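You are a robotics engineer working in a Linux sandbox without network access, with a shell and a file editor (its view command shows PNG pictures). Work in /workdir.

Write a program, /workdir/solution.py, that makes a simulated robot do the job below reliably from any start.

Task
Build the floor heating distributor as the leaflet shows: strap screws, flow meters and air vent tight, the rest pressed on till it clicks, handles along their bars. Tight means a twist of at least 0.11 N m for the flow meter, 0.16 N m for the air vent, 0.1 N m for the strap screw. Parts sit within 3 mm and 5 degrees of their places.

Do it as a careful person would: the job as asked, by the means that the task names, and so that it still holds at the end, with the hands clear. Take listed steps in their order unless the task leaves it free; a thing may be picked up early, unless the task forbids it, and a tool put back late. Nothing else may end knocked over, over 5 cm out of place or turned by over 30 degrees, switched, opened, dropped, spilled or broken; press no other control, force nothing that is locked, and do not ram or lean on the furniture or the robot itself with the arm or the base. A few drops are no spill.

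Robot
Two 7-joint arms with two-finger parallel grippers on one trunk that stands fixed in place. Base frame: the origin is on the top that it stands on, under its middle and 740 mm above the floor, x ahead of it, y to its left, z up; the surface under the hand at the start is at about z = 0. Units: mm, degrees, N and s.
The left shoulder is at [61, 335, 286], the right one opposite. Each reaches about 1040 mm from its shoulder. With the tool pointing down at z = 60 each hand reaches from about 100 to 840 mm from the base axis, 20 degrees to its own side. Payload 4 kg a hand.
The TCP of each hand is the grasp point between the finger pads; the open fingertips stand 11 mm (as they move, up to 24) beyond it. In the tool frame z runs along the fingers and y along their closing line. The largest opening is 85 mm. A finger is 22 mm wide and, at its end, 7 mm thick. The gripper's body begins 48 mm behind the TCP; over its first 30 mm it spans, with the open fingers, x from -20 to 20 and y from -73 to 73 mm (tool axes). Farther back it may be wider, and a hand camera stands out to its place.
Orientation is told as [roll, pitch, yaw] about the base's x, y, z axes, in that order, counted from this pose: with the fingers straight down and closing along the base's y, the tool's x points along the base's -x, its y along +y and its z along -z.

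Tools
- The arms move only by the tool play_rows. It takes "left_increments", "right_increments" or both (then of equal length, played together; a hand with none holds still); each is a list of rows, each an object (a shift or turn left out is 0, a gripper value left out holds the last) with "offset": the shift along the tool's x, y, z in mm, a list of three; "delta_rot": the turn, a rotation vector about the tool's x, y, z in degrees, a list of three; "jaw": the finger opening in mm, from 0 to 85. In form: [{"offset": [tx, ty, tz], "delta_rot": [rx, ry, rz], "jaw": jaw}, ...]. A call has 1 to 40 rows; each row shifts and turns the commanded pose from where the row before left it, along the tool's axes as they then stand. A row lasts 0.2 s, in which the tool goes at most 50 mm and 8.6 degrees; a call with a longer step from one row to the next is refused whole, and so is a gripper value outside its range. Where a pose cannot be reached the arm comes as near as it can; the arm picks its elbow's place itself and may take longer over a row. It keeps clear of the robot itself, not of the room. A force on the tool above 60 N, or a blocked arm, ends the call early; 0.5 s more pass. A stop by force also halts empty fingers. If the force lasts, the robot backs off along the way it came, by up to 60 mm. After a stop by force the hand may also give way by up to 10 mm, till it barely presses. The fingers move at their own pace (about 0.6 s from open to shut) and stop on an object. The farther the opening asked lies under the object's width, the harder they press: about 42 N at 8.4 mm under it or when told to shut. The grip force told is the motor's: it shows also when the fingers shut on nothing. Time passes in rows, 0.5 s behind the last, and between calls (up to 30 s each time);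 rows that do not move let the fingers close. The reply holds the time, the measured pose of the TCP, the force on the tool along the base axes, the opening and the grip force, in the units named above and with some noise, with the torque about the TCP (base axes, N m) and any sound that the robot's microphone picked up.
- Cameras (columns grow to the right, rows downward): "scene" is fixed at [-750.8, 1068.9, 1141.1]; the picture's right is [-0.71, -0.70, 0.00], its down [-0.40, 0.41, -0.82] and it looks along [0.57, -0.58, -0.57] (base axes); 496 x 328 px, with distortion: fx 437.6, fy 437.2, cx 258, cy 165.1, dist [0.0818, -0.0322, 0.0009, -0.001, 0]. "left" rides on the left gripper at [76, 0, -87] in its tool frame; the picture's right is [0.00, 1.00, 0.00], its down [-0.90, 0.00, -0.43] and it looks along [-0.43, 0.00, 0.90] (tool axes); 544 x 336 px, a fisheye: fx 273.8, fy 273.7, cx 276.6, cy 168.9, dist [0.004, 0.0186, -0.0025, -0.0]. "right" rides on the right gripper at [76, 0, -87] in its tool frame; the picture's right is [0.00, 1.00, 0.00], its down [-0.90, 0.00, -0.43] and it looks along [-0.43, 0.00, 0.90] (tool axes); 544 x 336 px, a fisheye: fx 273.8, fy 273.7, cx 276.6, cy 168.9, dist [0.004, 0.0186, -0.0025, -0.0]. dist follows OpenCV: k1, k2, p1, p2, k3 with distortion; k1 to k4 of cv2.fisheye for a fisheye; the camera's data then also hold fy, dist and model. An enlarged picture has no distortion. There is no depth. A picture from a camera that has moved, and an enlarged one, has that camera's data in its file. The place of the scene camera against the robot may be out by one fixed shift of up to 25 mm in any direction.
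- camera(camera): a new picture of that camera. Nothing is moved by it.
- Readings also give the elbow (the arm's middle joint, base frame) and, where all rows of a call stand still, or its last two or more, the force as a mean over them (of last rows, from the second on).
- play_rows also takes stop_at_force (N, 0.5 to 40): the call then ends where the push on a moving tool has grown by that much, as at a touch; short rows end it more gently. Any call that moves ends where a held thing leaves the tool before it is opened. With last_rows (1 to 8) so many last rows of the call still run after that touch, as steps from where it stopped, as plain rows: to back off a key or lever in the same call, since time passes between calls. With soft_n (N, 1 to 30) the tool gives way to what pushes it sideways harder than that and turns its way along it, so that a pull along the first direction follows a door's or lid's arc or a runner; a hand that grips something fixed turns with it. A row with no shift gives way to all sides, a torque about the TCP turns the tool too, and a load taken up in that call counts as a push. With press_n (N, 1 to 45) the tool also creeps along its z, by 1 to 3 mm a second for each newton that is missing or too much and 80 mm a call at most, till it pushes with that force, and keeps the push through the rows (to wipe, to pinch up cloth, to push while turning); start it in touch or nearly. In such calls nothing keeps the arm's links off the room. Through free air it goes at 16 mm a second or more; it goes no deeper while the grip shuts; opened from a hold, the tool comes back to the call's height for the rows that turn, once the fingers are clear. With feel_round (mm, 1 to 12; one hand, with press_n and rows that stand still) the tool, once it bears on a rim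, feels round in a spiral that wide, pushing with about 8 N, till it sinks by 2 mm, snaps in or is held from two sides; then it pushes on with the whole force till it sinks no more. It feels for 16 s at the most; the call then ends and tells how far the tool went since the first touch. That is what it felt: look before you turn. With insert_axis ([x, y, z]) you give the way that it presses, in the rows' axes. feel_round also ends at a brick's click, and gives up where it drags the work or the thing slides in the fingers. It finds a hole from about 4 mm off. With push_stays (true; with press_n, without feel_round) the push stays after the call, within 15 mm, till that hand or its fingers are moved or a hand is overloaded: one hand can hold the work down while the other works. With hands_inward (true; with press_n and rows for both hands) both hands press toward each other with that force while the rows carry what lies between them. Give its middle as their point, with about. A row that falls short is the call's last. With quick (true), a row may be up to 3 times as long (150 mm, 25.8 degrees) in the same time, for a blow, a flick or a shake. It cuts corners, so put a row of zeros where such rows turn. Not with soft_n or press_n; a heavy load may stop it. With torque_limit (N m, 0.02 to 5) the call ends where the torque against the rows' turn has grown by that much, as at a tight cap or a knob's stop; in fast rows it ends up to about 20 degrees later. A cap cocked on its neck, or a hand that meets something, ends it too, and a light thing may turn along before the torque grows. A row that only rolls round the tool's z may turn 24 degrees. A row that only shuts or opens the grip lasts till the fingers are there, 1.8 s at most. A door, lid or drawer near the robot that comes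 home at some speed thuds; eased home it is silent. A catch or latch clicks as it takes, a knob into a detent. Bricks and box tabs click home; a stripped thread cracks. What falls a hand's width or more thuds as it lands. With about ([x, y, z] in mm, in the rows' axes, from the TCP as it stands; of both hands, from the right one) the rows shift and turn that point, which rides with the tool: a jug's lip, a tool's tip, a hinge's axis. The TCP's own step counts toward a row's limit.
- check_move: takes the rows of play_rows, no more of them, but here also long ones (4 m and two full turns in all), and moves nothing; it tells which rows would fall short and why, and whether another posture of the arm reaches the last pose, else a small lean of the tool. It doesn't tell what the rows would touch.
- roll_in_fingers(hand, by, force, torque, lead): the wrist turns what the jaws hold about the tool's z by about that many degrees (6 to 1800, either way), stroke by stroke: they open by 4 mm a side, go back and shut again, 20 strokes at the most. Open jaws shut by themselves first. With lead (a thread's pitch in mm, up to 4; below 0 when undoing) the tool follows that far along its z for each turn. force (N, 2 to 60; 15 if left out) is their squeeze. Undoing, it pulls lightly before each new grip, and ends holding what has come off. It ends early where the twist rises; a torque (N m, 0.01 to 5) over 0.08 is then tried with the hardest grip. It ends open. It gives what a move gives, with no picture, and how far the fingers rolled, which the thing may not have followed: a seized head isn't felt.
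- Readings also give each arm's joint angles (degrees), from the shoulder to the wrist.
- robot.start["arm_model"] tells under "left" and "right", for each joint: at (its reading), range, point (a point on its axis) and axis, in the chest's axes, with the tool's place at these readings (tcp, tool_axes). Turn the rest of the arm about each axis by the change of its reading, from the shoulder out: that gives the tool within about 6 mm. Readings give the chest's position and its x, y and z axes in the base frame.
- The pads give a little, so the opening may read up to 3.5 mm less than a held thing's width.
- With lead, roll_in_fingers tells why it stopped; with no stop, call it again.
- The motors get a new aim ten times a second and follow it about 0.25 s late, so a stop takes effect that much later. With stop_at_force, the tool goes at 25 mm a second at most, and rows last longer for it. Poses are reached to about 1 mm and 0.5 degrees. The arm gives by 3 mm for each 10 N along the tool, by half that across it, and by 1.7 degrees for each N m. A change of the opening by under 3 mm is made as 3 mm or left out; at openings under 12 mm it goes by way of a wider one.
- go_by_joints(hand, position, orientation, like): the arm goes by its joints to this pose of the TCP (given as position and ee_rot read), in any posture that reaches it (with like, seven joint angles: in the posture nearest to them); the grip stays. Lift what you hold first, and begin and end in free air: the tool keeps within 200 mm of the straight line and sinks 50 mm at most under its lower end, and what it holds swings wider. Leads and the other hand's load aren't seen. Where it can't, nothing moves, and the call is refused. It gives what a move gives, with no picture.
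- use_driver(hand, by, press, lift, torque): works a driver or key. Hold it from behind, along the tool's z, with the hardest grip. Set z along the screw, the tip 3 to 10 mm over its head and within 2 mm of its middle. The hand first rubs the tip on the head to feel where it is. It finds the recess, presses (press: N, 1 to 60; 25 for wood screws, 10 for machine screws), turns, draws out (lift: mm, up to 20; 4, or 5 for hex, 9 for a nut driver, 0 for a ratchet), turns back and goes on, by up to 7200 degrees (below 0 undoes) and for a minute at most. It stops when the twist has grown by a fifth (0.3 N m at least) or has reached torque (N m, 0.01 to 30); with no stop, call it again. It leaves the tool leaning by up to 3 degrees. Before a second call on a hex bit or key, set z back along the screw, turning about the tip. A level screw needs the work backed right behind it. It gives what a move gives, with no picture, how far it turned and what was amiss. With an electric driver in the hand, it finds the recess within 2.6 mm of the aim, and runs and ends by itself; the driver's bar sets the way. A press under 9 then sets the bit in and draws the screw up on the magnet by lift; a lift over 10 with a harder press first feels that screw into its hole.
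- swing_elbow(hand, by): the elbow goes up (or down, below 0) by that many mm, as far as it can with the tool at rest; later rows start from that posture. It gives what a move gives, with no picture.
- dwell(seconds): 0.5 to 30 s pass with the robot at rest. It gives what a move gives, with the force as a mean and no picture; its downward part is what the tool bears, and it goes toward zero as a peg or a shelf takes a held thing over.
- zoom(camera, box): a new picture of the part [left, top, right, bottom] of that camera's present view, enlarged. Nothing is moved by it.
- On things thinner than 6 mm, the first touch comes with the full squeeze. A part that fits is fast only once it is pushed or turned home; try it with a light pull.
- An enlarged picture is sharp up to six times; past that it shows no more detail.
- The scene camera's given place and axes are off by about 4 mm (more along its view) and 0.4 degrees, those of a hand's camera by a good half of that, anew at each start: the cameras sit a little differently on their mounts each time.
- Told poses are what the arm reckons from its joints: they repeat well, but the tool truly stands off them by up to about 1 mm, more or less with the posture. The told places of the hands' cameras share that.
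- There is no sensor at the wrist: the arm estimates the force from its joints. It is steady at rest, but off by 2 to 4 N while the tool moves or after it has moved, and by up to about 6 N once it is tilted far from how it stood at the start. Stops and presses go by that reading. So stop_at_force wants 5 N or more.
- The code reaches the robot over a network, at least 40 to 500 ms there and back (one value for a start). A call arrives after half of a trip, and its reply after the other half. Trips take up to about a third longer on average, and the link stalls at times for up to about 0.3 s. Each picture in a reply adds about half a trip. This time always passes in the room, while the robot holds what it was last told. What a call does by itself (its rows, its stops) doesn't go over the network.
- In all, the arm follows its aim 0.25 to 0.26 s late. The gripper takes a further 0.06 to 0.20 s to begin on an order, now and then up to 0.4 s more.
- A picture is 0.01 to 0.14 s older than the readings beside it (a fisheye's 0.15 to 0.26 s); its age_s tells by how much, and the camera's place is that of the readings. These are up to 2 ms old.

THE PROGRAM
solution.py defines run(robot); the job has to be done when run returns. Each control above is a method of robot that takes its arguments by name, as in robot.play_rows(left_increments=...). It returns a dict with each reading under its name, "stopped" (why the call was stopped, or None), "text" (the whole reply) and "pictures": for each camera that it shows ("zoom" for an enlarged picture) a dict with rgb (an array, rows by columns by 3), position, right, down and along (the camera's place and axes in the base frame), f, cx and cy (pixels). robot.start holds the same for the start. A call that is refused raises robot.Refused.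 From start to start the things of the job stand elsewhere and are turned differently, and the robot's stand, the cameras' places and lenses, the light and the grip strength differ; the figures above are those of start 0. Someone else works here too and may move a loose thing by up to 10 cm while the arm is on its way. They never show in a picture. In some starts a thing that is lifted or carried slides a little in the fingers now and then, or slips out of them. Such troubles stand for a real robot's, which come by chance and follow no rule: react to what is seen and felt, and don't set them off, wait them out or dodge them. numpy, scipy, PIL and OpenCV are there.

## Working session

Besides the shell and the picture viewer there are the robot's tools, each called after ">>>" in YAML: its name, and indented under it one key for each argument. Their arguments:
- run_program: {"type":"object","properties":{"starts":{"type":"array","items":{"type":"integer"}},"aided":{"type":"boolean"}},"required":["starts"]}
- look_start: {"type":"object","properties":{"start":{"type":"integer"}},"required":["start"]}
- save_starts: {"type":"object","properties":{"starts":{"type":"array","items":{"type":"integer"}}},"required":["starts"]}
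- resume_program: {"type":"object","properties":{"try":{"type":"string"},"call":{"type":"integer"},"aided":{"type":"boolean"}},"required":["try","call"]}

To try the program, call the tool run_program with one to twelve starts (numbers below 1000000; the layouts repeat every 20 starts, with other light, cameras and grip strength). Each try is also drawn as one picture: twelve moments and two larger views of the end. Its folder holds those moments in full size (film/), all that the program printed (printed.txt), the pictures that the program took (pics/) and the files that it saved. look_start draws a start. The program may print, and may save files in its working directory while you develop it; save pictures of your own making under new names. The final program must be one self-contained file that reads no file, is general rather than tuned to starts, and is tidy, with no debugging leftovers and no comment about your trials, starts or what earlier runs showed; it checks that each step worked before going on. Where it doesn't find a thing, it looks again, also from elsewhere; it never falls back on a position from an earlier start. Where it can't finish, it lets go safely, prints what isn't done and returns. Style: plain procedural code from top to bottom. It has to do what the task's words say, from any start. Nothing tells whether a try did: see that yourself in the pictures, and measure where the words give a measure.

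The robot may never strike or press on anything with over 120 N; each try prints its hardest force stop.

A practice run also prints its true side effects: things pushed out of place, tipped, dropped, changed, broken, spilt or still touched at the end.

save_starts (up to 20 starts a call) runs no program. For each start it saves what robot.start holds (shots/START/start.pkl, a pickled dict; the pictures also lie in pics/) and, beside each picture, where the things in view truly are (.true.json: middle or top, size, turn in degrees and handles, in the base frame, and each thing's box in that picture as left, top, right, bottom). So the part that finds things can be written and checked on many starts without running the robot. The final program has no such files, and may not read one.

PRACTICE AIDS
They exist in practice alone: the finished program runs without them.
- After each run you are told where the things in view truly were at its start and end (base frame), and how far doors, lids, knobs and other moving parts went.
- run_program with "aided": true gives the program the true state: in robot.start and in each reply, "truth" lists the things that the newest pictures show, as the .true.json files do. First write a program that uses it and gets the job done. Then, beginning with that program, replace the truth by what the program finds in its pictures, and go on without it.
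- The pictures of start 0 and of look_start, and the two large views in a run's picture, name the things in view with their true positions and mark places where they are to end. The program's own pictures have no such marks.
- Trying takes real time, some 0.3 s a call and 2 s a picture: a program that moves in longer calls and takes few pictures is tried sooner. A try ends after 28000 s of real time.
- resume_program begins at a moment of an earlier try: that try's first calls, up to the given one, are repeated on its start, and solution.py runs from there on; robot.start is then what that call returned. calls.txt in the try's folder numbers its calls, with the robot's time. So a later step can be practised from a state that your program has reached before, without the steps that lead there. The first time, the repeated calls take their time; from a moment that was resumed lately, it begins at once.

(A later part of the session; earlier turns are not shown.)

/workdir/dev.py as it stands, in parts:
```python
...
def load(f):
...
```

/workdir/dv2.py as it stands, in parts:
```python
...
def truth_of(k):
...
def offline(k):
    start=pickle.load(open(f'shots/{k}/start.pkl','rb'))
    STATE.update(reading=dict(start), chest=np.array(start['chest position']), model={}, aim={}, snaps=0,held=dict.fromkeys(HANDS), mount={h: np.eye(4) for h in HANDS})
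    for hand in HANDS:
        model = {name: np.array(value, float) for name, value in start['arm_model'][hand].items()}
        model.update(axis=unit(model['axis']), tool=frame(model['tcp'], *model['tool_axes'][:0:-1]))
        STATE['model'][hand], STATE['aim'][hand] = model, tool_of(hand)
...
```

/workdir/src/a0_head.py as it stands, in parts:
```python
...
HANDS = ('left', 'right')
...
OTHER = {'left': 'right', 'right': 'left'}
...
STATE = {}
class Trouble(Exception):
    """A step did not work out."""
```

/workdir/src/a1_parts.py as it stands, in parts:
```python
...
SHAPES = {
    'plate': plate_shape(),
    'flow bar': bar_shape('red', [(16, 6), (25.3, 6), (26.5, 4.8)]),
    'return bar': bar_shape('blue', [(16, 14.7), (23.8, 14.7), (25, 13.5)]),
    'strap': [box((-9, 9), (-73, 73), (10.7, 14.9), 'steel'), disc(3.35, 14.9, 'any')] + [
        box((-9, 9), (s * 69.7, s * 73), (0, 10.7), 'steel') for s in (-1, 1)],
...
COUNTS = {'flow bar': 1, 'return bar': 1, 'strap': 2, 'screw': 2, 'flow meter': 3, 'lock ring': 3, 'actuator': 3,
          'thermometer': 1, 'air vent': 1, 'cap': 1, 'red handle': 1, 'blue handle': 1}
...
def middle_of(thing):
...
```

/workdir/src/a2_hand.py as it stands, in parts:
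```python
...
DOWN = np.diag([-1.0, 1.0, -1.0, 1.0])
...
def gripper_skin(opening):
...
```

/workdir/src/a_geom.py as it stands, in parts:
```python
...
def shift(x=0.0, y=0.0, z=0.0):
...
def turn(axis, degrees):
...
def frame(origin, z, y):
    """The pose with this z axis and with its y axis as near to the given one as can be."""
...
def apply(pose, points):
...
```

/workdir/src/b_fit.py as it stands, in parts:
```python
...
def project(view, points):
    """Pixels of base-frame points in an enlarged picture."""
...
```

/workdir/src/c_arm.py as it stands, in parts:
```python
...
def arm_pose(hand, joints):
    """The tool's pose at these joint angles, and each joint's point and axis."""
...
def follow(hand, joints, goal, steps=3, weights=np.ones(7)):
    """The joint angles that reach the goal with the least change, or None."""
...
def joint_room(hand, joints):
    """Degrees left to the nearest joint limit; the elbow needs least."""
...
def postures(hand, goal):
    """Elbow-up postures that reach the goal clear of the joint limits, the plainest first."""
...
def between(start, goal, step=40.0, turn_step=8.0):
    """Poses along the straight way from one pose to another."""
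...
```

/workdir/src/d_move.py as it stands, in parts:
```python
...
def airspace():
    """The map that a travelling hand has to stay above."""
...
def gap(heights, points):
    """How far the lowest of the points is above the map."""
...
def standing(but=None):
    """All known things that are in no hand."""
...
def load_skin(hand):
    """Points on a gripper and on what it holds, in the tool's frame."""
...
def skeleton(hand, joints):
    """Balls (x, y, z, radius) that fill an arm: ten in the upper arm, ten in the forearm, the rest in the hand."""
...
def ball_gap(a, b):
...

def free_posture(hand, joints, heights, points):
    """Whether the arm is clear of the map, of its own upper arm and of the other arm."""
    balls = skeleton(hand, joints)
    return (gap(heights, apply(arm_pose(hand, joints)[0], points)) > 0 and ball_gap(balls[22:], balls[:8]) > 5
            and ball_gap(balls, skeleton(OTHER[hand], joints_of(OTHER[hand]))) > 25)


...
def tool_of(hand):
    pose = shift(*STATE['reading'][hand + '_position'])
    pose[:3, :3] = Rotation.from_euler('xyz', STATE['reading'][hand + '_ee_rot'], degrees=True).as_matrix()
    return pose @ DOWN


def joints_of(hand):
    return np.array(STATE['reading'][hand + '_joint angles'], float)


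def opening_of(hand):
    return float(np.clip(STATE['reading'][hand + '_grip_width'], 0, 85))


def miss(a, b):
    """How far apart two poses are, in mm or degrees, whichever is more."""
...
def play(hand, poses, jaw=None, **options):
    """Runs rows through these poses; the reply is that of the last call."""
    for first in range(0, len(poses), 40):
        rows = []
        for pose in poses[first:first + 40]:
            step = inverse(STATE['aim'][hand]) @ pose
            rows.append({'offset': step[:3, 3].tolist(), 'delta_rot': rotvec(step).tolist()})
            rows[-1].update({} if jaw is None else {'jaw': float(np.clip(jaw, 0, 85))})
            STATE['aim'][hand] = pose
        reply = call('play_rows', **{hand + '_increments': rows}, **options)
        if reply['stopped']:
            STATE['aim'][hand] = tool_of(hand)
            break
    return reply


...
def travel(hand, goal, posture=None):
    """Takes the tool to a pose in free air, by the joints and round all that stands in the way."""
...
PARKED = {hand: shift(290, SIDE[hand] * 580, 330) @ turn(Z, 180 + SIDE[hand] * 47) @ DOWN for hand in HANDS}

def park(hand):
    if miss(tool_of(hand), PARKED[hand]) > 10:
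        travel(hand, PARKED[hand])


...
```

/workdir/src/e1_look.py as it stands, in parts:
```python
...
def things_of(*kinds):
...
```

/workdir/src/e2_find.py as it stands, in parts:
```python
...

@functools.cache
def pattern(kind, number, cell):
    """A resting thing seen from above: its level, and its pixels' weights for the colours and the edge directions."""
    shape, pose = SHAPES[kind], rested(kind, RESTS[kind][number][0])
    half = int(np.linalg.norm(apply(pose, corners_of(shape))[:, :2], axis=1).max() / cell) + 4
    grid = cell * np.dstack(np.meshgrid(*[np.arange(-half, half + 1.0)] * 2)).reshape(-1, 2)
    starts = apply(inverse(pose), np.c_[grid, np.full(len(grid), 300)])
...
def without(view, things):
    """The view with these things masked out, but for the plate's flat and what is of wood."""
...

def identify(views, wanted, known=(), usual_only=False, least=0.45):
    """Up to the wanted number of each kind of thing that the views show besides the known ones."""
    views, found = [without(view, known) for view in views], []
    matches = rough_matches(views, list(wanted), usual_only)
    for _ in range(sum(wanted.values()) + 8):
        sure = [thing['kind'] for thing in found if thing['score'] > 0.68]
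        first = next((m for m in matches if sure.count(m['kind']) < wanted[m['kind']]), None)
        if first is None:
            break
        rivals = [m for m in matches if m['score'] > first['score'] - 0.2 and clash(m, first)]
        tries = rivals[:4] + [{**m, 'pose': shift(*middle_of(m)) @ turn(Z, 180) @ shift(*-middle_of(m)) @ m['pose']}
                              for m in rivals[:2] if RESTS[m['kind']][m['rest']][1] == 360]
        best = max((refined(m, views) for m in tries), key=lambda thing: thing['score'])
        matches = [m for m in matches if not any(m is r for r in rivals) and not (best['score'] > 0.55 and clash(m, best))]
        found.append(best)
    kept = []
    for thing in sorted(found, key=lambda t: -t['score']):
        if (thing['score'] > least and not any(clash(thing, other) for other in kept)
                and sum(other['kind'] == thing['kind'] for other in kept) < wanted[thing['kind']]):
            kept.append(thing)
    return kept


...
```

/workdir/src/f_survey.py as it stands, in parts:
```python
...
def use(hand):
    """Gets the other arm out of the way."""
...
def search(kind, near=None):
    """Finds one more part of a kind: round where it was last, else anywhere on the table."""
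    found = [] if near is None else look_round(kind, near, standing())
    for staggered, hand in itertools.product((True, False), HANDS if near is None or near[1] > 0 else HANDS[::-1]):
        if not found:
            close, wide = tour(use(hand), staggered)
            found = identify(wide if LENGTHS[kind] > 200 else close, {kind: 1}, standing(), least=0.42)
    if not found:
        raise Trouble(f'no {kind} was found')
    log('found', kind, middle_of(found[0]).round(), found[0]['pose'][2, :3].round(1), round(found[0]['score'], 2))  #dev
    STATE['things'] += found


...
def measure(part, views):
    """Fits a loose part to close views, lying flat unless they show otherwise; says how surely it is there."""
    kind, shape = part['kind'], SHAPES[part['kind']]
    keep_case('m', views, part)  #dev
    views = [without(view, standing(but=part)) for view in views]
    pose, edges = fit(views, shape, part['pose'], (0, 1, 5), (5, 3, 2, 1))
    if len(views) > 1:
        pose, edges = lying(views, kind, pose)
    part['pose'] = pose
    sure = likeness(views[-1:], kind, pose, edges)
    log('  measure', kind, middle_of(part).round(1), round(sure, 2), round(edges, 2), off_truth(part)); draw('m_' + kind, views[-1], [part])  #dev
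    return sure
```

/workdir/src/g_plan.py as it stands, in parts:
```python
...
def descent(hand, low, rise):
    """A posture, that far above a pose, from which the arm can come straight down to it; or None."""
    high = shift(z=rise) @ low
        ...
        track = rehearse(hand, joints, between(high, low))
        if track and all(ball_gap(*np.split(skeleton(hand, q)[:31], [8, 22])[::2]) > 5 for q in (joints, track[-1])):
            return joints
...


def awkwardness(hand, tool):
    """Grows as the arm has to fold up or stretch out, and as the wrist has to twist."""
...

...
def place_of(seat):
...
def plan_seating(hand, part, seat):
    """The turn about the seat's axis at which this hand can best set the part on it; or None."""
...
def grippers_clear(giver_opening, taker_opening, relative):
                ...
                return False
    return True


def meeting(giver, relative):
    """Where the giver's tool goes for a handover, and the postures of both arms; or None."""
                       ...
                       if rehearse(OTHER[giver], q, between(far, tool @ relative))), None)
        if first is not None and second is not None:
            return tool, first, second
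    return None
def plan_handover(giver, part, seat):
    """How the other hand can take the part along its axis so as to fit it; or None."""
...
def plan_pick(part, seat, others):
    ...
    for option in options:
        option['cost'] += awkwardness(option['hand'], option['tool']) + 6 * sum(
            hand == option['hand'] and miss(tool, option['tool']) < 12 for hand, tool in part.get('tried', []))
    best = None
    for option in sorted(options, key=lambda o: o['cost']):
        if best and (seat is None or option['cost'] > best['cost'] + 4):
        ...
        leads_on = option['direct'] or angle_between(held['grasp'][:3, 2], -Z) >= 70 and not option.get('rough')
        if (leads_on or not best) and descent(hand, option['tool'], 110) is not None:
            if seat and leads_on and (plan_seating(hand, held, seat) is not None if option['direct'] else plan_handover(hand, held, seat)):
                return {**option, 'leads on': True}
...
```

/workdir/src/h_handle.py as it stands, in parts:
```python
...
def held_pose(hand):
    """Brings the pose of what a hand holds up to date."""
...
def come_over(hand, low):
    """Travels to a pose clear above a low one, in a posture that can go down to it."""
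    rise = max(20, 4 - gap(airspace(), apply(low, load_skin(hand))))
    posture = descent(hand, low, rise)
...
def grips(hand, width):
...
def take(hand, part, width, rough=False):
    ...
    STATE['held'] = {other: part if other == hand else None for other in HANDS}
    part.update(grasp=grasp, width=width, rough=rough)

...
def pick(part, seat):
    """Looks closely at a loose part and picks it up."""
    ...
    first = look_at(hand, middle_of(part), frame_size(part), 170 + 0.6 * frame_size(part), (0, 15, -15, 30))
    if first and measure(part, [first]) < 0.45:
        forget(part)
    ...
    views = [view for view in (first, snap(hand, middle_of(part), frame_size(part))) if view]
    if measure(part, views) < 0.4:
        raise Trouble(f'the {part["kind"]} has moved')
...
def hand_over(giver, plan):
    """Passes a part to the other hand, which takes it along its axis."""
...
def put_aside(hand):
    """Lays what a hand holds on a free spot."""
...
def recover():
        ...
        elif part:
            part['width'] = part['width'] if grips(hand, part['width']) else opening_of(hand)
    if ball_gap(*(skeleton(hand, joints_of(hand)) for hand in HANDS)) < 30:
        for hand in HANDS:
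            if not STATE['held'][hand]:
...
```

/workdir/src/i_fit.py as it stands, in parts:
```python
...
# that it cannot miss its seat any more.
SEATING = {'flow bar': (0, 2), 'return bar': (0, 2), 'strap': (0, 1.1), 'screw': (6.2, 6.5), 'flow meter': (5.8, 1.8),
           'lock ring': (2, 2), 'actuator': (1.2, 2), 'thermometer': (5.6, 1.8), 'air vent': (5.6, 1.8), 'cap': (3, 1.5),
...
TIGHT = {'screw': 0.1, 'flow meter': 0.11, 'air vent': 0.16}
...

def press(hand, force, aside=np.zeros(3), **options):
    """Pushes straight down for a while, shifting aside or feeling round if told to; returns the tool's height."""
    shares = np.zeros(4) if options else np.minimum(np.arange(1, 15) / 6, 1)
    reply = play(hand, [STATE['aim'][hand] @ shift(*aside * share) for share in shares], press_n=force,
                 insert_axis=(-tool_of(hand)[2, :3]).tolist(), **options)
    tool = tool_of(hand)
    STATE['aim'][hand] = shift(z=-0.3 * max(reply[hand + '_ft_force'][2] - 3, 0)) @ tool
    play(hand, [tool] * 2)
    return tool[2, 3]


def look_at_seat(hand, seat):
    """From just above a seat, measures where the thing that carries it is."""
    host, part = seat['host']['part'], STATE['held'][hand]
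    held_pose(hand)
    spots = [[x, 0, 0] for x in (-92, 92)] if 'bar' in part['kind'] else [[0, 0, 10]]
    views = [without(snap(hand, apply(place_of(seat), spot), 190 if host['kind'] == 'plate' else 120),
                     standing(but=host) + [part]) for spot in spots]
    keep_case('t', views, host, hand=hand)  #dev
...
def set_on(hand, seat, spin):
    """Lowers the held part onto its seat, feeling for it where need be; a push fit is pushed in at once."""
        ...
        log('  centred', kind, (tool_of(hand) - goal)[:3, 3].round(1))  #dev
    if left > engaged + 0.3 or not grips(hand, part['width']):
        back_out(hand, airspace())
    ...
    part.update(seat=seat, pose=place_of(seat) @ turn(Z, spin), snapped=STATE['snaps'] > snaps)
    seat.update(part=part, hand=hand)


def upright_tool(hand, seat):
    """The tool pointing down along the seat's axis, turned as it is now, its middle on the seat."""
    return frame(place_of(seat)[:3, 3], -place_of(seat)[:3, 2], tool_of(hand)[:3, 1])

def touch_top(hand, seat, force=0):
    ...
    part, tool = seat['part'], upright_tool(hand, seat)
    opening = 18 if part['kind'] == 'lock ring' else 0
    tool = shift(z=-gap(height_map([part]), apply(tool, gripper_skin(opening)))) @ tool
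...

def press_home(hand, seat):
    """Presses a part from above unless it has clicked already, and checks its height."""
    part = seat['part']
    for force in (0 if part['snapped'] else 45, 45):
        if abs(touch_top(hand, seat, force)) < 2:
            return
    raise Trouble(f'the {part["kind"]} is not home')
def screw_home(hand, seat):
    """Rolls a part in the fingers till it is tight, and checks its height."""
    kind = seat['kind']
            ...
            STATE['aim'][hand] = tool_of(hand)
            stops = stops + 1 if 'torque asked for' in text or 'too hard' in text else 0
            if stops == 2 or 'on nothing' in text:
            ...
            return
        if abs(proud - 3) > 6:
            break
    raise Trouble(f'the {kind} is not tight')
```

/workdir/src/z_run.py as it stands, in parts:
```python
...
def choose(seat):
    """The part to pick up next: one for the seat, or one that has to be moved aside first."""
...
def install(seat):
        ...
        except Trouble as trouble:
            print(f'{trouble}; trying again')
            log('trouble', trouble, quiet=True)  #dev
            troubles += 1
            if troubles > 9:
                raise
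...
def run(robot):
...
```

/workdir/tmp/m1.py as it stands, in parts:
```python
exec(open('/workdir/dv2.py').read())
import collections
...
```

```bash
cd /workdir; cat > ed.py <<'E'
def sub(f,a,b,n=1):
    f='/workdir/src/'+f; s=open(f).read(); assert s.count(a)>=1,(f,a); assert n!=1 or s.count(a)==1,(f,a,s.count(a)); open(f,'w').write(s.replace(a,b))
def swap(f,name,new):
    """replace top-level def name(...) by new text"""
    import re
    f='/workdir/src/'+f; s=open(f).read(); i=s.index('def '+name+'('); m=re.search(r'\n\n\n',s[i:]); j=i+m.start() if m else len(s.rstrip('\n'))
    open(f,'w').write(s[:i]+new.strip('\n')+s[j:])
E
python - <<'E'
from ed import *
swap('i_fit.py','press','''
def press(hand, force, aside=np.zeros(3), **options):
    """Pushes straight down for a while, shifting aside or feeling round if told to; returns the tool's height."""
    shares = np.zeros(4) if options else np.minimum(np.arange(1, 15) / 6, 1)
    reply = play(hand, [STATE['aim'][hand] @ shift(*aside * share) for share in shares], press_n=force,
                 insert_axis=(-tool_of(hand)[2, :3]).tolist(), **options)
    tool = tool_of(hand)
    for _ in range(5):
        STATE['aim'][hand] = shift(z=-0.3 * max(reply[hand + '_ft_force'][2] - 3, 0)) @ tool
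        reply = play(hand, [tool] * 2)
        if reply[hand + '_ft_force'][2] < 8:
            break
    return tool[2, 3]
''')
swap('d_move.py','move','''
def mind_stop(hand, reply):
    """Raises a trouble if a call was stopped, unless only because an empty hand came off something."""
    if reply['stopped'] and (STATE['held'][hand] or 'left the tool' not in reply['stopped']):
        raise Trouble(f'the {hand} hand was {reply["stopped"]}')


def move(hand, goal, step=40.0, jaw=None, within=3.0):
    """Goes straight to a pose in free air, and corrects what the tool misses it by."""
    for attempt in range(5):
        mind_stop(hand, play(hand, between(STATE['aim'][hand], goal, step) + [goal], jaw))
        if miss(tool_of(hand), goal) < (within if attempt < 2 else 3):
            return
        STATE['aim'][hand] = tool_of(hand)
    log('short', hand, (tool_of(hand) - goal)[:3, 3].round(1), miss(tool_of(hand), goal), joints_of(hand), STATE['reading'][hand + '_ft_force'])  #dev
    raise Trouble(f'the {hand} hand fell short')
''')
sub('d_move.py',"""    if reply['stopped']:
        raise Trouble(f'the {hand} arm was stopped: {reply["stopped"]}')""","""    mind_stop(hand, reply)""")
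sub('d_move.py',"""def park(hand):""","""@functools.cache
def parked_balls(hand):
    return skeleton(hand, next(postures(hand, PARKED[hand])))


def park(hand):""")
sub('d_move.py',"""    for hand in HANDS:
        park(hand)""","""    for hand in HANDS:
        park(hand)
        parked_balls(hand)""")
sub('d_move.py',"""def free_posture(hand, joints, heights, points):
    \"\"\"Whether the arm is clear of the map, of its own upper arm and of the other arm.\"\"\"
    balls = skeleton(hand, joints)
    return (gap(heights, apply(arm_pose(hand, joints)[0], points)) > 0 and ball_gap(balls[22:], balls[:8]) > 5
            and ball_gap(balls, skeleton(OTHER[hand], joints_of(OTHER[hand]))) > 25)""",
"""def arms_clear(hand, joints, other_balls, room=25):
    \"\"\"Whether a hand is clear of its own upper arm, and the whole arm of the other one.\"\"\"
    balls = skeleton(hand, joints)
    return ball_gap(balls[22:], balls[:8]) > room - 20 and ball_gap(balls, other_balls) > room


def free_posture(hand, joints, heights, points):
    \"\"\"Whether the hand is above the map and the arms are clear.\"\"\"
    return (gap(heights, apply(arm_pose(hand, joints)[0], points)) > 0
            and arms_clear(hand, joints, skeleton(OTHER[hand], joints_of(OTHER[hand]))))""")
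sub('g_plan.py',"""all(ball_gap(*np.split(skeleton(hand, q)[:31], [8, 22])[::2]) > 5 for q in (joints, track[-1]))""","""all(arms_clear(hand, q, parked_balls(OTHER[hand]), 28) for q in (joints, track[-1]))""")
sub('g_plan.py',"""def awkwardness(""","""def headroom(heights, tool, points):
    \"\"\"How far above a pose the tool has to be to travel.\"\"\"
    return max(20, 4 - gap(heights, apply(tool, points)))


def awkwardness(""")
sub('g_plan.py',"""        if first is not None and second is not None:
""","""        if first is not None and second is not None and arms_clear(OTHER[giver], second, skeleton(giver, first), 30):
""")
sub('g_plan.py',"""        if (leads_on or not best) and descent(hand, option['tool'], 110) is not None:
""","""        rise = headroom(heights, option['tool'], gripper_skin(option['opening']))
        if (leads_on or not best) and all(descent(hand, option['tool'], up) is not None for up in (rise, rise + 50)):
""")
sub('g_plan.py',"""    best = None
    for option in sorted""","""    best, heights = None, airspace()
    for option in sorted""")
sub('g_plan.py',"""        option['cost'] += awkwardness(option['hand'], option['tool']) + 6 * sum(
            hand == option['hand'] and miss(tool, option['tool']) < 12 for hand, tool in part.get('tried', []))""",
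"""        option['cost'] += awkwardness(option['hand'], option['tool']) + sum(
            2 + 5 * (miss(tool, option['tool']) < 12) for hand, tool in part.get('tried', []) if hand == option['hand'])""")
sub('h_handle.py',"""    rise = max(20, 4 - gap(airspace(), apply(low, load_skin(hand))))""","""    rise = headroom(airspace(), low, load_skin(hand))""")
sub('h_handle.py',"measure(part, [first]) < 0.45","measure(part, [first]) < 0.38")
sub('h_handle.py',"measure(part, views) < 0.4:","measure(part, views) < 0.3:")
sub('f_survey.py',"views = [without(view, standing(but=part)) for view in views]","views = [behind(view, standing(but=part)) for view in views]")
sub('e2_find.py',"""def identify(""","""def behind(view, things):
    \"\"\"The view for fitting a thing that these others may hide in part.\"\"\"
    return {**view, 'screens': [(SHAPES[t['kind']], t['pose']) for t in things
                                if np.abs(project(view, middle_of(t)) - 272).max() < 900]}


def identify(""")
sub('i_fit.py',"""    views = [without(snap(hand, apply(place_of(seat), spot), 190 if host['kind'] == 'plate' else 120),
                     standing(but=host) + [part]) for spot in spots]""","""    views = [behind(snap(hand, apply(place_of(seat), spot), 190 if host['kind'] == 'plate' else 120),
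                    standing(but=host) + [part]) for spot in spots]""")
sub('i_fit.py',"SEATING = {'flow bar': (0, 2), 'return bar': (0, 2),","SEATING = {'flow bar': (0, 4), 'return bar': (0, 4),")
sub('i_fit.py',"left > engaged + 0.3 or","left > engaged + 1.2 or")
sub('i_fit.py',"opening = 18 if","opening = 21 if")
sub('i_fit.py',"seat.update(part=part, hand=hand)","seat.update(part=part, hand=hand, tool=goal)")
sub('i_fit.py',"""def upright_tool(hand, seat):
    \"\"\"The tool pointing down along the seat's axis, turned as it is now, its middle on the seat.\"\"\"
    return frame(place_of(seat)[:3, 3], -place_of(seat)[:3, 2], tool_of(hand)[:3, 1])""","""def upright_tool(seat):
    \"\"\"The tool pointing down along the seat's axis, turned as when it set the part on, its middle on the seat.\"\"\"
    return frame(place_of(seat)[:3, 3], -place_of(seat)[:3, 2], seat['tool'][:3, 1])""")
sub('i_fit.py',"upright_tool(hand, seat)","upright_tool(seat)",2)
swap('i_fit.py','press_home','''
def press_home(hand, seat):
    """Presses a part from above unless it has clicked already; returns whether its height is right."""
    part = seat['part']
    return any(-2.5 < touch_top(hand, seat, force) < 1.4 for force in (0 if part['snapped'] else 45, 45, 45))
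''')
sub('i_fit.py','''"""Rolls a part in the fingers till it is tight, and checks its height."""''','''"""Rolls a part in the fingers till it is tight; returns whether it is, and at its right height."""''')
sub('i_fit.py',"""            return
        if abs(proud - 3) > 6:
            break
    raise Trouble(f'the {kind} is not tight')""","""            return True
        if not -3 < proud < 13:
            break
    return False""")
swap('z_run.py','advance','''
def make_fast(seat):
    """Screws or presses home the part that has been set on a seat; one that will not go counts as loose again."""
    hand = use(seat['hand'])
    if np.linalg.norm((tool_of(hand) - seat['tool'])[:3, 3]) > 25:
        come_over(hand, seat['tool'])
    seat['done'] = (screw_home if seat['kind'] in TIGHT else press_home)(hand, seat)
    if not seat['done']:
        seat.pop('part')['seat'] = None
        raise Trouble(f'the {seat["kind"]} is not home')


def advance(seat):
    """Does the next thing that brings a part nearer to being home on this seat."""
    hand = next((hand for hand in HANDS if STATE['held'][hand]), None)
    part = STATE['held'].get(hand)
    if seat.get('part'):
        make_fast(seat)
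    elif part is None:
        part = choose(seat)
        pick(part, seat if part['kind'] == seat['kind'] else None)
    elif part['kind'] != seat['kind'] or part['rough'] or part['troubles'] > 2:
        put_aside(hand)
    elif (spin := plan_seating(hand, part, seat)) is not None:
        set_on(hand, seat, spin)
    elif (plan := plan_handover(hand, part, seat)):
        hand_over(hand, plan)
    else:
        put_aside(hand)
''')
sub('h_handle.py',"part.update(grasp=grasp, width=width, rough=rough)","part.update(grasp=grasp, width=width, rough=rough, troubles=0)")
sub('h_handle.py',"""            part['width'] = part['width'] if grips(hand, part['width']) else opening_of(hand)
""","""            part['width'] = part['width'] if grips(hand, part['width']) else opening_of(hand)
            part['troubles'] += 1
""")
sub('z_run.py',"""            troubles += 1
            if troubles > 9:""","""            troubles += 5 if 'was found' in str(trouble) else 1
            if troubles > 11:""")
E
cat > tmp/mock.py <<'E'
exec(open('/workdir/dv2.py').read())
import traceback
class Fake:
    class Refused(Exception): pass
    def __init__(s,k):
        s.start=pickle.load(open(f'shots/{k}/start.pkl','rb')); s.t=0; s.n=0; s.w={h:85. for h in HANDS}; s.block={h:0 for h in HANDS}
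        s.q={h:np.array(s.start[h+'_joint angles'],float) for h in HANDS}; s.cmd={}; s.low=99
    def reply(s,text=''):
        s.n+=1; r={'stopped':None,'text':text,'time':s.t}
        for h in HANDS:
            p=arm_pose(h,s.q[h])[0]
            r.update({h+'_position':p[:3,3].tolist(),h+'_ee_rot':Rotation.from_matrix((p@DOWN)[:3,:3]).as_euler('xyz',degrees=True).tolist(),h+'_joint angles':s.q[h].tolist(),h+'_grip_width':s.w[h],h+'_ft_force':[0,0,0]})
        return r
    def play_rows(s,**a):
        for h in HANDS:
            for row in a.get(h+'_increments',[]):
                assert np.linalg.norm(row['offset'])<=50 and np.linalg.norm(row['delta_rot'])<=8.6,row
                s.cmd[h]=s.cmd.get(h,arm_pose(h,s.q[h])[0])@shift(*row['offset'])@turn(row['delta_rot'],1); s.t+=0.2
                q=follow(h,s.q[h],s.cmd[h],12)
                if q is None or joint_room(h,q)<0: print('   LIMIT',h,s.cmd[h][:3,3].round(),[f.name for f in traceback.extract_stack()[-7:-3]])
                else: s.q[h]=q
                if 'jaw' in row: s.w[h]=max(row['jaw'],s.block[h]); s.block[h]*=row['jaw']<=s.block[h]
        s.t+=.5; return s.reply()
    def go_by_joints(s,hand,position,orientation,like):
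        g=shift(*position); g[:3,:3]=Rotation.from_euler('xyz',orientation,degrees=True).as_matrix(); g=g@DOWN
        q=follow(hand,np.array(like),g,12); s.t+=1+np.abs(q-s.q[hand]).max()/30; s.q[hand]=q; s.cmd[hand]=g; return s.reply()
    def roll_in_fingers(s,**a): s.t+=50; return s.reply('torque asked for')
def snap(hand,point,size): return {'x':1}
def between_fingers(v): return v
def measure(part,views):
    if rng.random()<NOISE and len(views)==1: part['pose']=shift(*rng.normal(0,1,2))@part['pose']
    return .9
def check_hold(hand): held_pose(hand); return False
def measure_hold(*a): pass
def look_at_seat(*a): pass
def find_cradles(*a): pass
def log_call(*a): pass
def search(kind,near=None): raise Trouble(f'no {kind} was found')
_take,_top=take,touch_top
def take(hand,part,width,rough=False): STATE['robot'].block[hand]=width; _take(hand,part,width,rough)
def touch_top(*a): _top(*a); return 0
def log(*a,quiet=False):
    if a[0] in('aside','trouble') or VERB: EV.append(' '.join(map(str,a)))
    if a[0]=='pick': PICK.append(a[2][0]+a[5][5:]+('' if a[6] else '!'))
def survey():
    F=pickle.load(open(f'tmp/det_{K}.pkl','rb')); F=[{'kind':t['kind'],'pose':t['pose']} for t in F]
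    for kind,pose,t in truth_of(K):
        if kind in COUNTS and not any(f['kind']==kind and np.linalg.norm(middle_of(f)-t['centre'])<20 for f in F): F.append({'kind':kind,'pose':pose})
        if 'bar' in kind:
            for f in F:
                if f['kind']==kind: f['pose']=pose
    STATE['things']=F
    return things_of('plate')[0]
VERB=bool(os.environ.get('V')); NOISE=float(os.environ.get('N',0))
for K in map(int,sys.argv[1:]):
    EV=[];PICK=[]; rng=np.random.default_rng(K+int(os.environ.get('S',0))); parked_balls.cache_clear(); t0=time.process_time(); R=Fake(K)
    import io,contextlib
    out=io.StringIO()
    with contextlib.redirect_stdout(out): run(R)
    lines=[l for l in out.getvalue().splitlines() if 'trying again' not in l]
    print(K,'t',round(R.t),'calls',R.n,'cpu',round(time.process_time()-t0),'|',' '.join(PICK),'|','; '.join(lines),'\n    ',('\n' if VERB else '; ').join(EV),flush=True)
E
./mk.sh; (python tmp/mock.py 0 2 4 6 8 10 12 14 16 18 > tmp/m0.txt 2>&1 &) ; timeout 560 python tmp/mock.py 1 3 5 7 9 11 13 15 17 19 > tmp/m1.txt 2>&1; cat tmp/m0.txt tmp/m1.txt | cut -c1-700
```

```text
0 t 1720 calls 721 cpu 31 | r0 r0 r0 l0 l0 r15! r0 r0 l0 l15 l0 l0 l0 r0 r0 r0 r0 l0 r15! l0 l0 | the distributor is built 
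     aside screw [151.  55.  37.]
2 t 1825 calls 774 cpu 36 | r0! r0 l0 r0 l0 l0 l0 l15! r0 r0 l0 r0 l0 l0 l0 r0 r0 l15! l0 l0 r30! r0 r0 | the distributor is built 
     aside flow meter [171.  39.  39.]; aside flow meter [ 369. -165.   28.]; aside blue handle [ 326. -197.   27.]
4 t 417 calls 212 cpu 16 | l25 r0 l0 r0 l0 | stopping, since there is no room to take the screw; not done: screw, flow meter, flow meter, flow meter, lock ring, lock ring, lock ring, actuator, actuator, actuator, thermometer, air vent, cap, blue handle, red handle 
     trouble there is no room to take the screw; trouble there is no room to take the screw; trouble there is no room to take the screw; trouble there is no room to take the screw; trouble there is no room to take the screw; trouble there is no room to take the screw; trouble there is no room to take the screw; trouble there is no room to take the screw; trouble there is no room to take the screw; trouble there is no room to take the screw; trouble there is no room to take the screw; trouble there is no room to take the screw
6 t 1795 calls 761 cpu 34 | r0 l15! l15! l0 l0 l0 l42! l0! r0 l0 l0 l30! l0 l0 l0 r15 l0 r0 r0 l0 l0 r0 l0 | the distributor is built 
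     aside flow meter [195. -82.  22.]; aside flow meter [472. -73.  31.]; aside lock ring [163. -65.  27.]
8 t 1799 calls 759 cpu 64 | r0 r0 r0 r0 r0 l0 r0! l0 l0 l0 l0 r15! l0 r30 r0 r0 r0! l0 r0 l0 r0 l15! | the distributor is built 
     aside flow meter [300. 160.  26.]; aside thermometer [160.  60.  35.]
10 t 1326 calls 522 cpu 29 | r0! r0 l0 r0 r0 l0 l0 l0 l15 l0 r0 r0 l0 l0 l15 r42 l30 | stopping, since the left hand has no free way; the left hand has no free way; the left hand has no free way; not done: actuator, actuator, thermometer, air vent, cap, blue handle, red handle 
     aside strap [ 443. -393.   37.]; trouble the left hand has no free way; trouble the right hand has no free way; trouble the left hand has no free way; trouble the left hand has no free way; trouble the left hand has no free way; aside actuator [ 143. -110.   35.]; trouble the left hand has no free way; aside actuator [ 143. -110.   35.]; trouble the left hand has no free way; aside actuator [ 143. -110.   35.]; trouble the left hand has no free way; aside actuator [ 143. -110.   35.]; trouble the left hand has no free way; aside actuator [ 143. -110.   35.]; trouble the left hand has no free way; aside actuator [ 143. -110.   35.]; trouble the left hand has no free way; aside actuator [
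12 t 1759 calls 748 cpu 32 | l0 r0 r0 r0 r0 l0! l0 l0 l0 r15 l0 l0 l0 r30 r30! l0 r15 r0 l0 r0 r30! r0 r0 | the distributor is built 
     aside screw [460. 120.  25.]; aside actuator [260. 125.  31.]; aside blue handle [163.  46.  37.]
14 t 391 calls 197 cpu 25 | l0 r0 r0 r0 l0 | stopping, since there is no room to take the screw; not done: screw, flow meter, flow meter, flow meter, lock ring, lock ring, lock ring, actuator, actuator, actuator, thermometer, air vent, cap, blue handle, red handle 
     trouble there is no room to take the screw; trouble there is no room to take the screw; trouble there is no room to take the screw; trouble there is no room to take the screw; trouble there is no room to take the screw; trouble there is no room to take the screw; trouble there is no room to take the screw; trouble there is no room to take the screw; trouble there is no room to take the screw; trouble there is no room to take the screw; trouble there is no room to take the screw; trouble there is no room to take the screw
16 t 1813 calls 778 cpu 36 | l0 r0 l0 l0 l0 l0! r0 r15! l0 l30! l0 l0 l0 l0 l0 l0 r0 r30 l0 r0 l15! r0 r30! r0 | the distributor is built 
     aside screw [ 364. -186.   27.]; aside flow meter [ 322. -179.   22.]; aside flow meter [362. 324.  25.]; aside red handle [154. 103.  27.]
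1 t 1869 calls 793 cpu 35 | l42 l0 l0 l0 l0! r0 l0 l0! r0 l30 l0 l0 l0 l0 r0 r0 r30 l0 l0 l0 l0! r0 l0 | the distributor is built 
     aside screw [168.  56.  25.]; aside flow meter [160.  40.  21.]; aside blue handle [ 320. -200.   26.]
3 t 1715 calls 715 cpu 29 | l0 r0 r0 l0 l0 l0 l0 l0 l0 l0 l15! l0 l0! r0 l0 l0 l0 l42 l0 l0 l15! | the distributor is built 
     aside actuator [160.  20.  40.]
5 t 1731 calls 733 cpu 32 | l0 r0 r0 l0 l0 l0 r0 l0 l0 r0 r0 l0 l0 r52 r0 r0! l0 l30! l0 r0 r0! r0 | the distributor is built 
     aside thermometer [440. 120.  35.]; aside air vent [333. 193.  30.]
7 t 1098 calls 414 cpu 28 | l0 r0 r0 l0 l0 r0 l0 r0 l0 l0 l0 | stopping, since there is no room to take the lock ring; not done: lock ring, actuator, actuator, actuator, thermometer, air vent, cap, blue handle, red handle 
     trouble there is no room to take the lock ring; trouble there is no room to take the lock ring; trouble there is no room to take the lock ring; trouble there is no room to take the lock ring; trouble there is no room to take the lock ring; trouble there is no room to take the lock ring; trouble there is no room to take the lock ring; trouble there is no room to take the lock ring; trouble there is no room to take the lock ring; trouble there is no room to take the lock ring; trouble there is no room to take the lock ring; trouble there is no room to take the lock ring
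9 t 1775 calls 742 cpu 30 | l0 r0 r0 r0 r0! l0 l0 l0 l0 l0 l0 r0 l15! r0 r15 r42 r0 l0 l0 r0 r0 | the distributor is built 
     aside screw [484.  68.  26.]
11 t 1198 calls 469 cpu 31 | l0 r0 r0 r0 r0 r30! r0 r0 l0 l0 l0 l0 l0! | stopping, since there is no room to take the lock ring; not done: lock ring, actuator, actuator, actuator, thermometer, air vent, cap, blue handle, red handle 
     aside screw [272. 127.  27.]; aside air vent [468. 120.  31.]; trouble there is no room to take the lock ring; trouble there is no room to take the lock ring; trouble there is no room to take the lock ring; trouble there is no room to take the lock ring; trouble there is no room to take the lock ring; trouble there is no room to take the lock ring; trouble there is no room to take the lock ring; trouble there is no room to take the lock ring; trouble there is no room to take the lock ring; trouble there is no room to take the lock ring; trouble there is no room to take the lock ring; trouble there is no room to take the lock ring
13 t 1745 calls 754 cpu 57 | l0 r0 r0 r0 l0 l0 l0 l0 l15 l0 l0 l30! l0 l0 l0 r0 r0 r0 l0 r30! r0 | stopping, since there is no room to take the red handle; not done: red handle 
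     aside lock ring [346. 220.  27.]; aside blue handle [160.  47.  28.]; trouble there is no room to take the red handle; trouble there is no room to take the red handle; trouble there is no room to take the red handle; trouble there is no room to take the red handle; trouble there is no room to take the red handle; trouble there is no room to take the red handle; trouble there is no room to take the red handle; trouble there is no room to take the red handle; trouble there is no room to take the red handle; trouble there is no room to take the red handle; trouble there is no room to take the red handle; trouble there is no room to take the red handle
15 t 1730 calls 718 cpu 29 | r0 l0 r0 l0 l0 l0 l0 l0 l0 r0 l0 l0 r0 l0 r0 r0 l52 l0 l0! r0 l0 | the distributor is built 
     aside blue handle [ 300. -160.   26.]
17 t 1714 calls 716 cpu 28 | l0 r0 l0 l0 l0 l0! r0 r0 l15 l0 l0 l15! l0 l0 r0 r0 r0 l0 l0 l0 l0 | the distributor is built 
     aside screw [160.  60.  25.]
19 t 1778 calls 755 cpu 32 | r0 r0! l0 r0 l0 l0! l0 r0 l0 l0 l0 r0 l0 l15! l0 r0 r42 r0 r15 l0 l42! r0 l0 | the distributor is built 
     aside strap [ 313. -220.   36.]; aside screw [340. 260.  25.]; aside blue handle [ 348. -256.   26.]
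```

```bash
cd /workdir && ls && wc -l src/* && nproc && free -g
```

```text
__pycache__
dev.py
devlog.py
dv.py
dv2.py
ed.py
lg.sh
lib0.py
mk.sh
mont.py
old
pics
runs
shots
solution.py
src
start0
t_cal.py
t_run.py
t_run2.py
t_shape1.py
t_shape2.py
t_shape3.py
tmp
   24 src/a0_head.py
  116 src/a1_parts.py
   31 src/a2_hand.py
  135 src/a_geom.py
  133 src/b_fit.py
   84 src/c_arm.py
  246 src/d_move.py
   92 src/e1_look.py
  268 src/e2_find.py
  116 src/f_survey.py
  205 src/g_plan.py
  218 src/h_handle.py
  147 src/i_fit.py
  127 src/z_run.py
 1942 total
2
               total        used        free      shared  buff/cache   available
Mem:               3           0           3           0           0           3
Swap:              0           0           0
```

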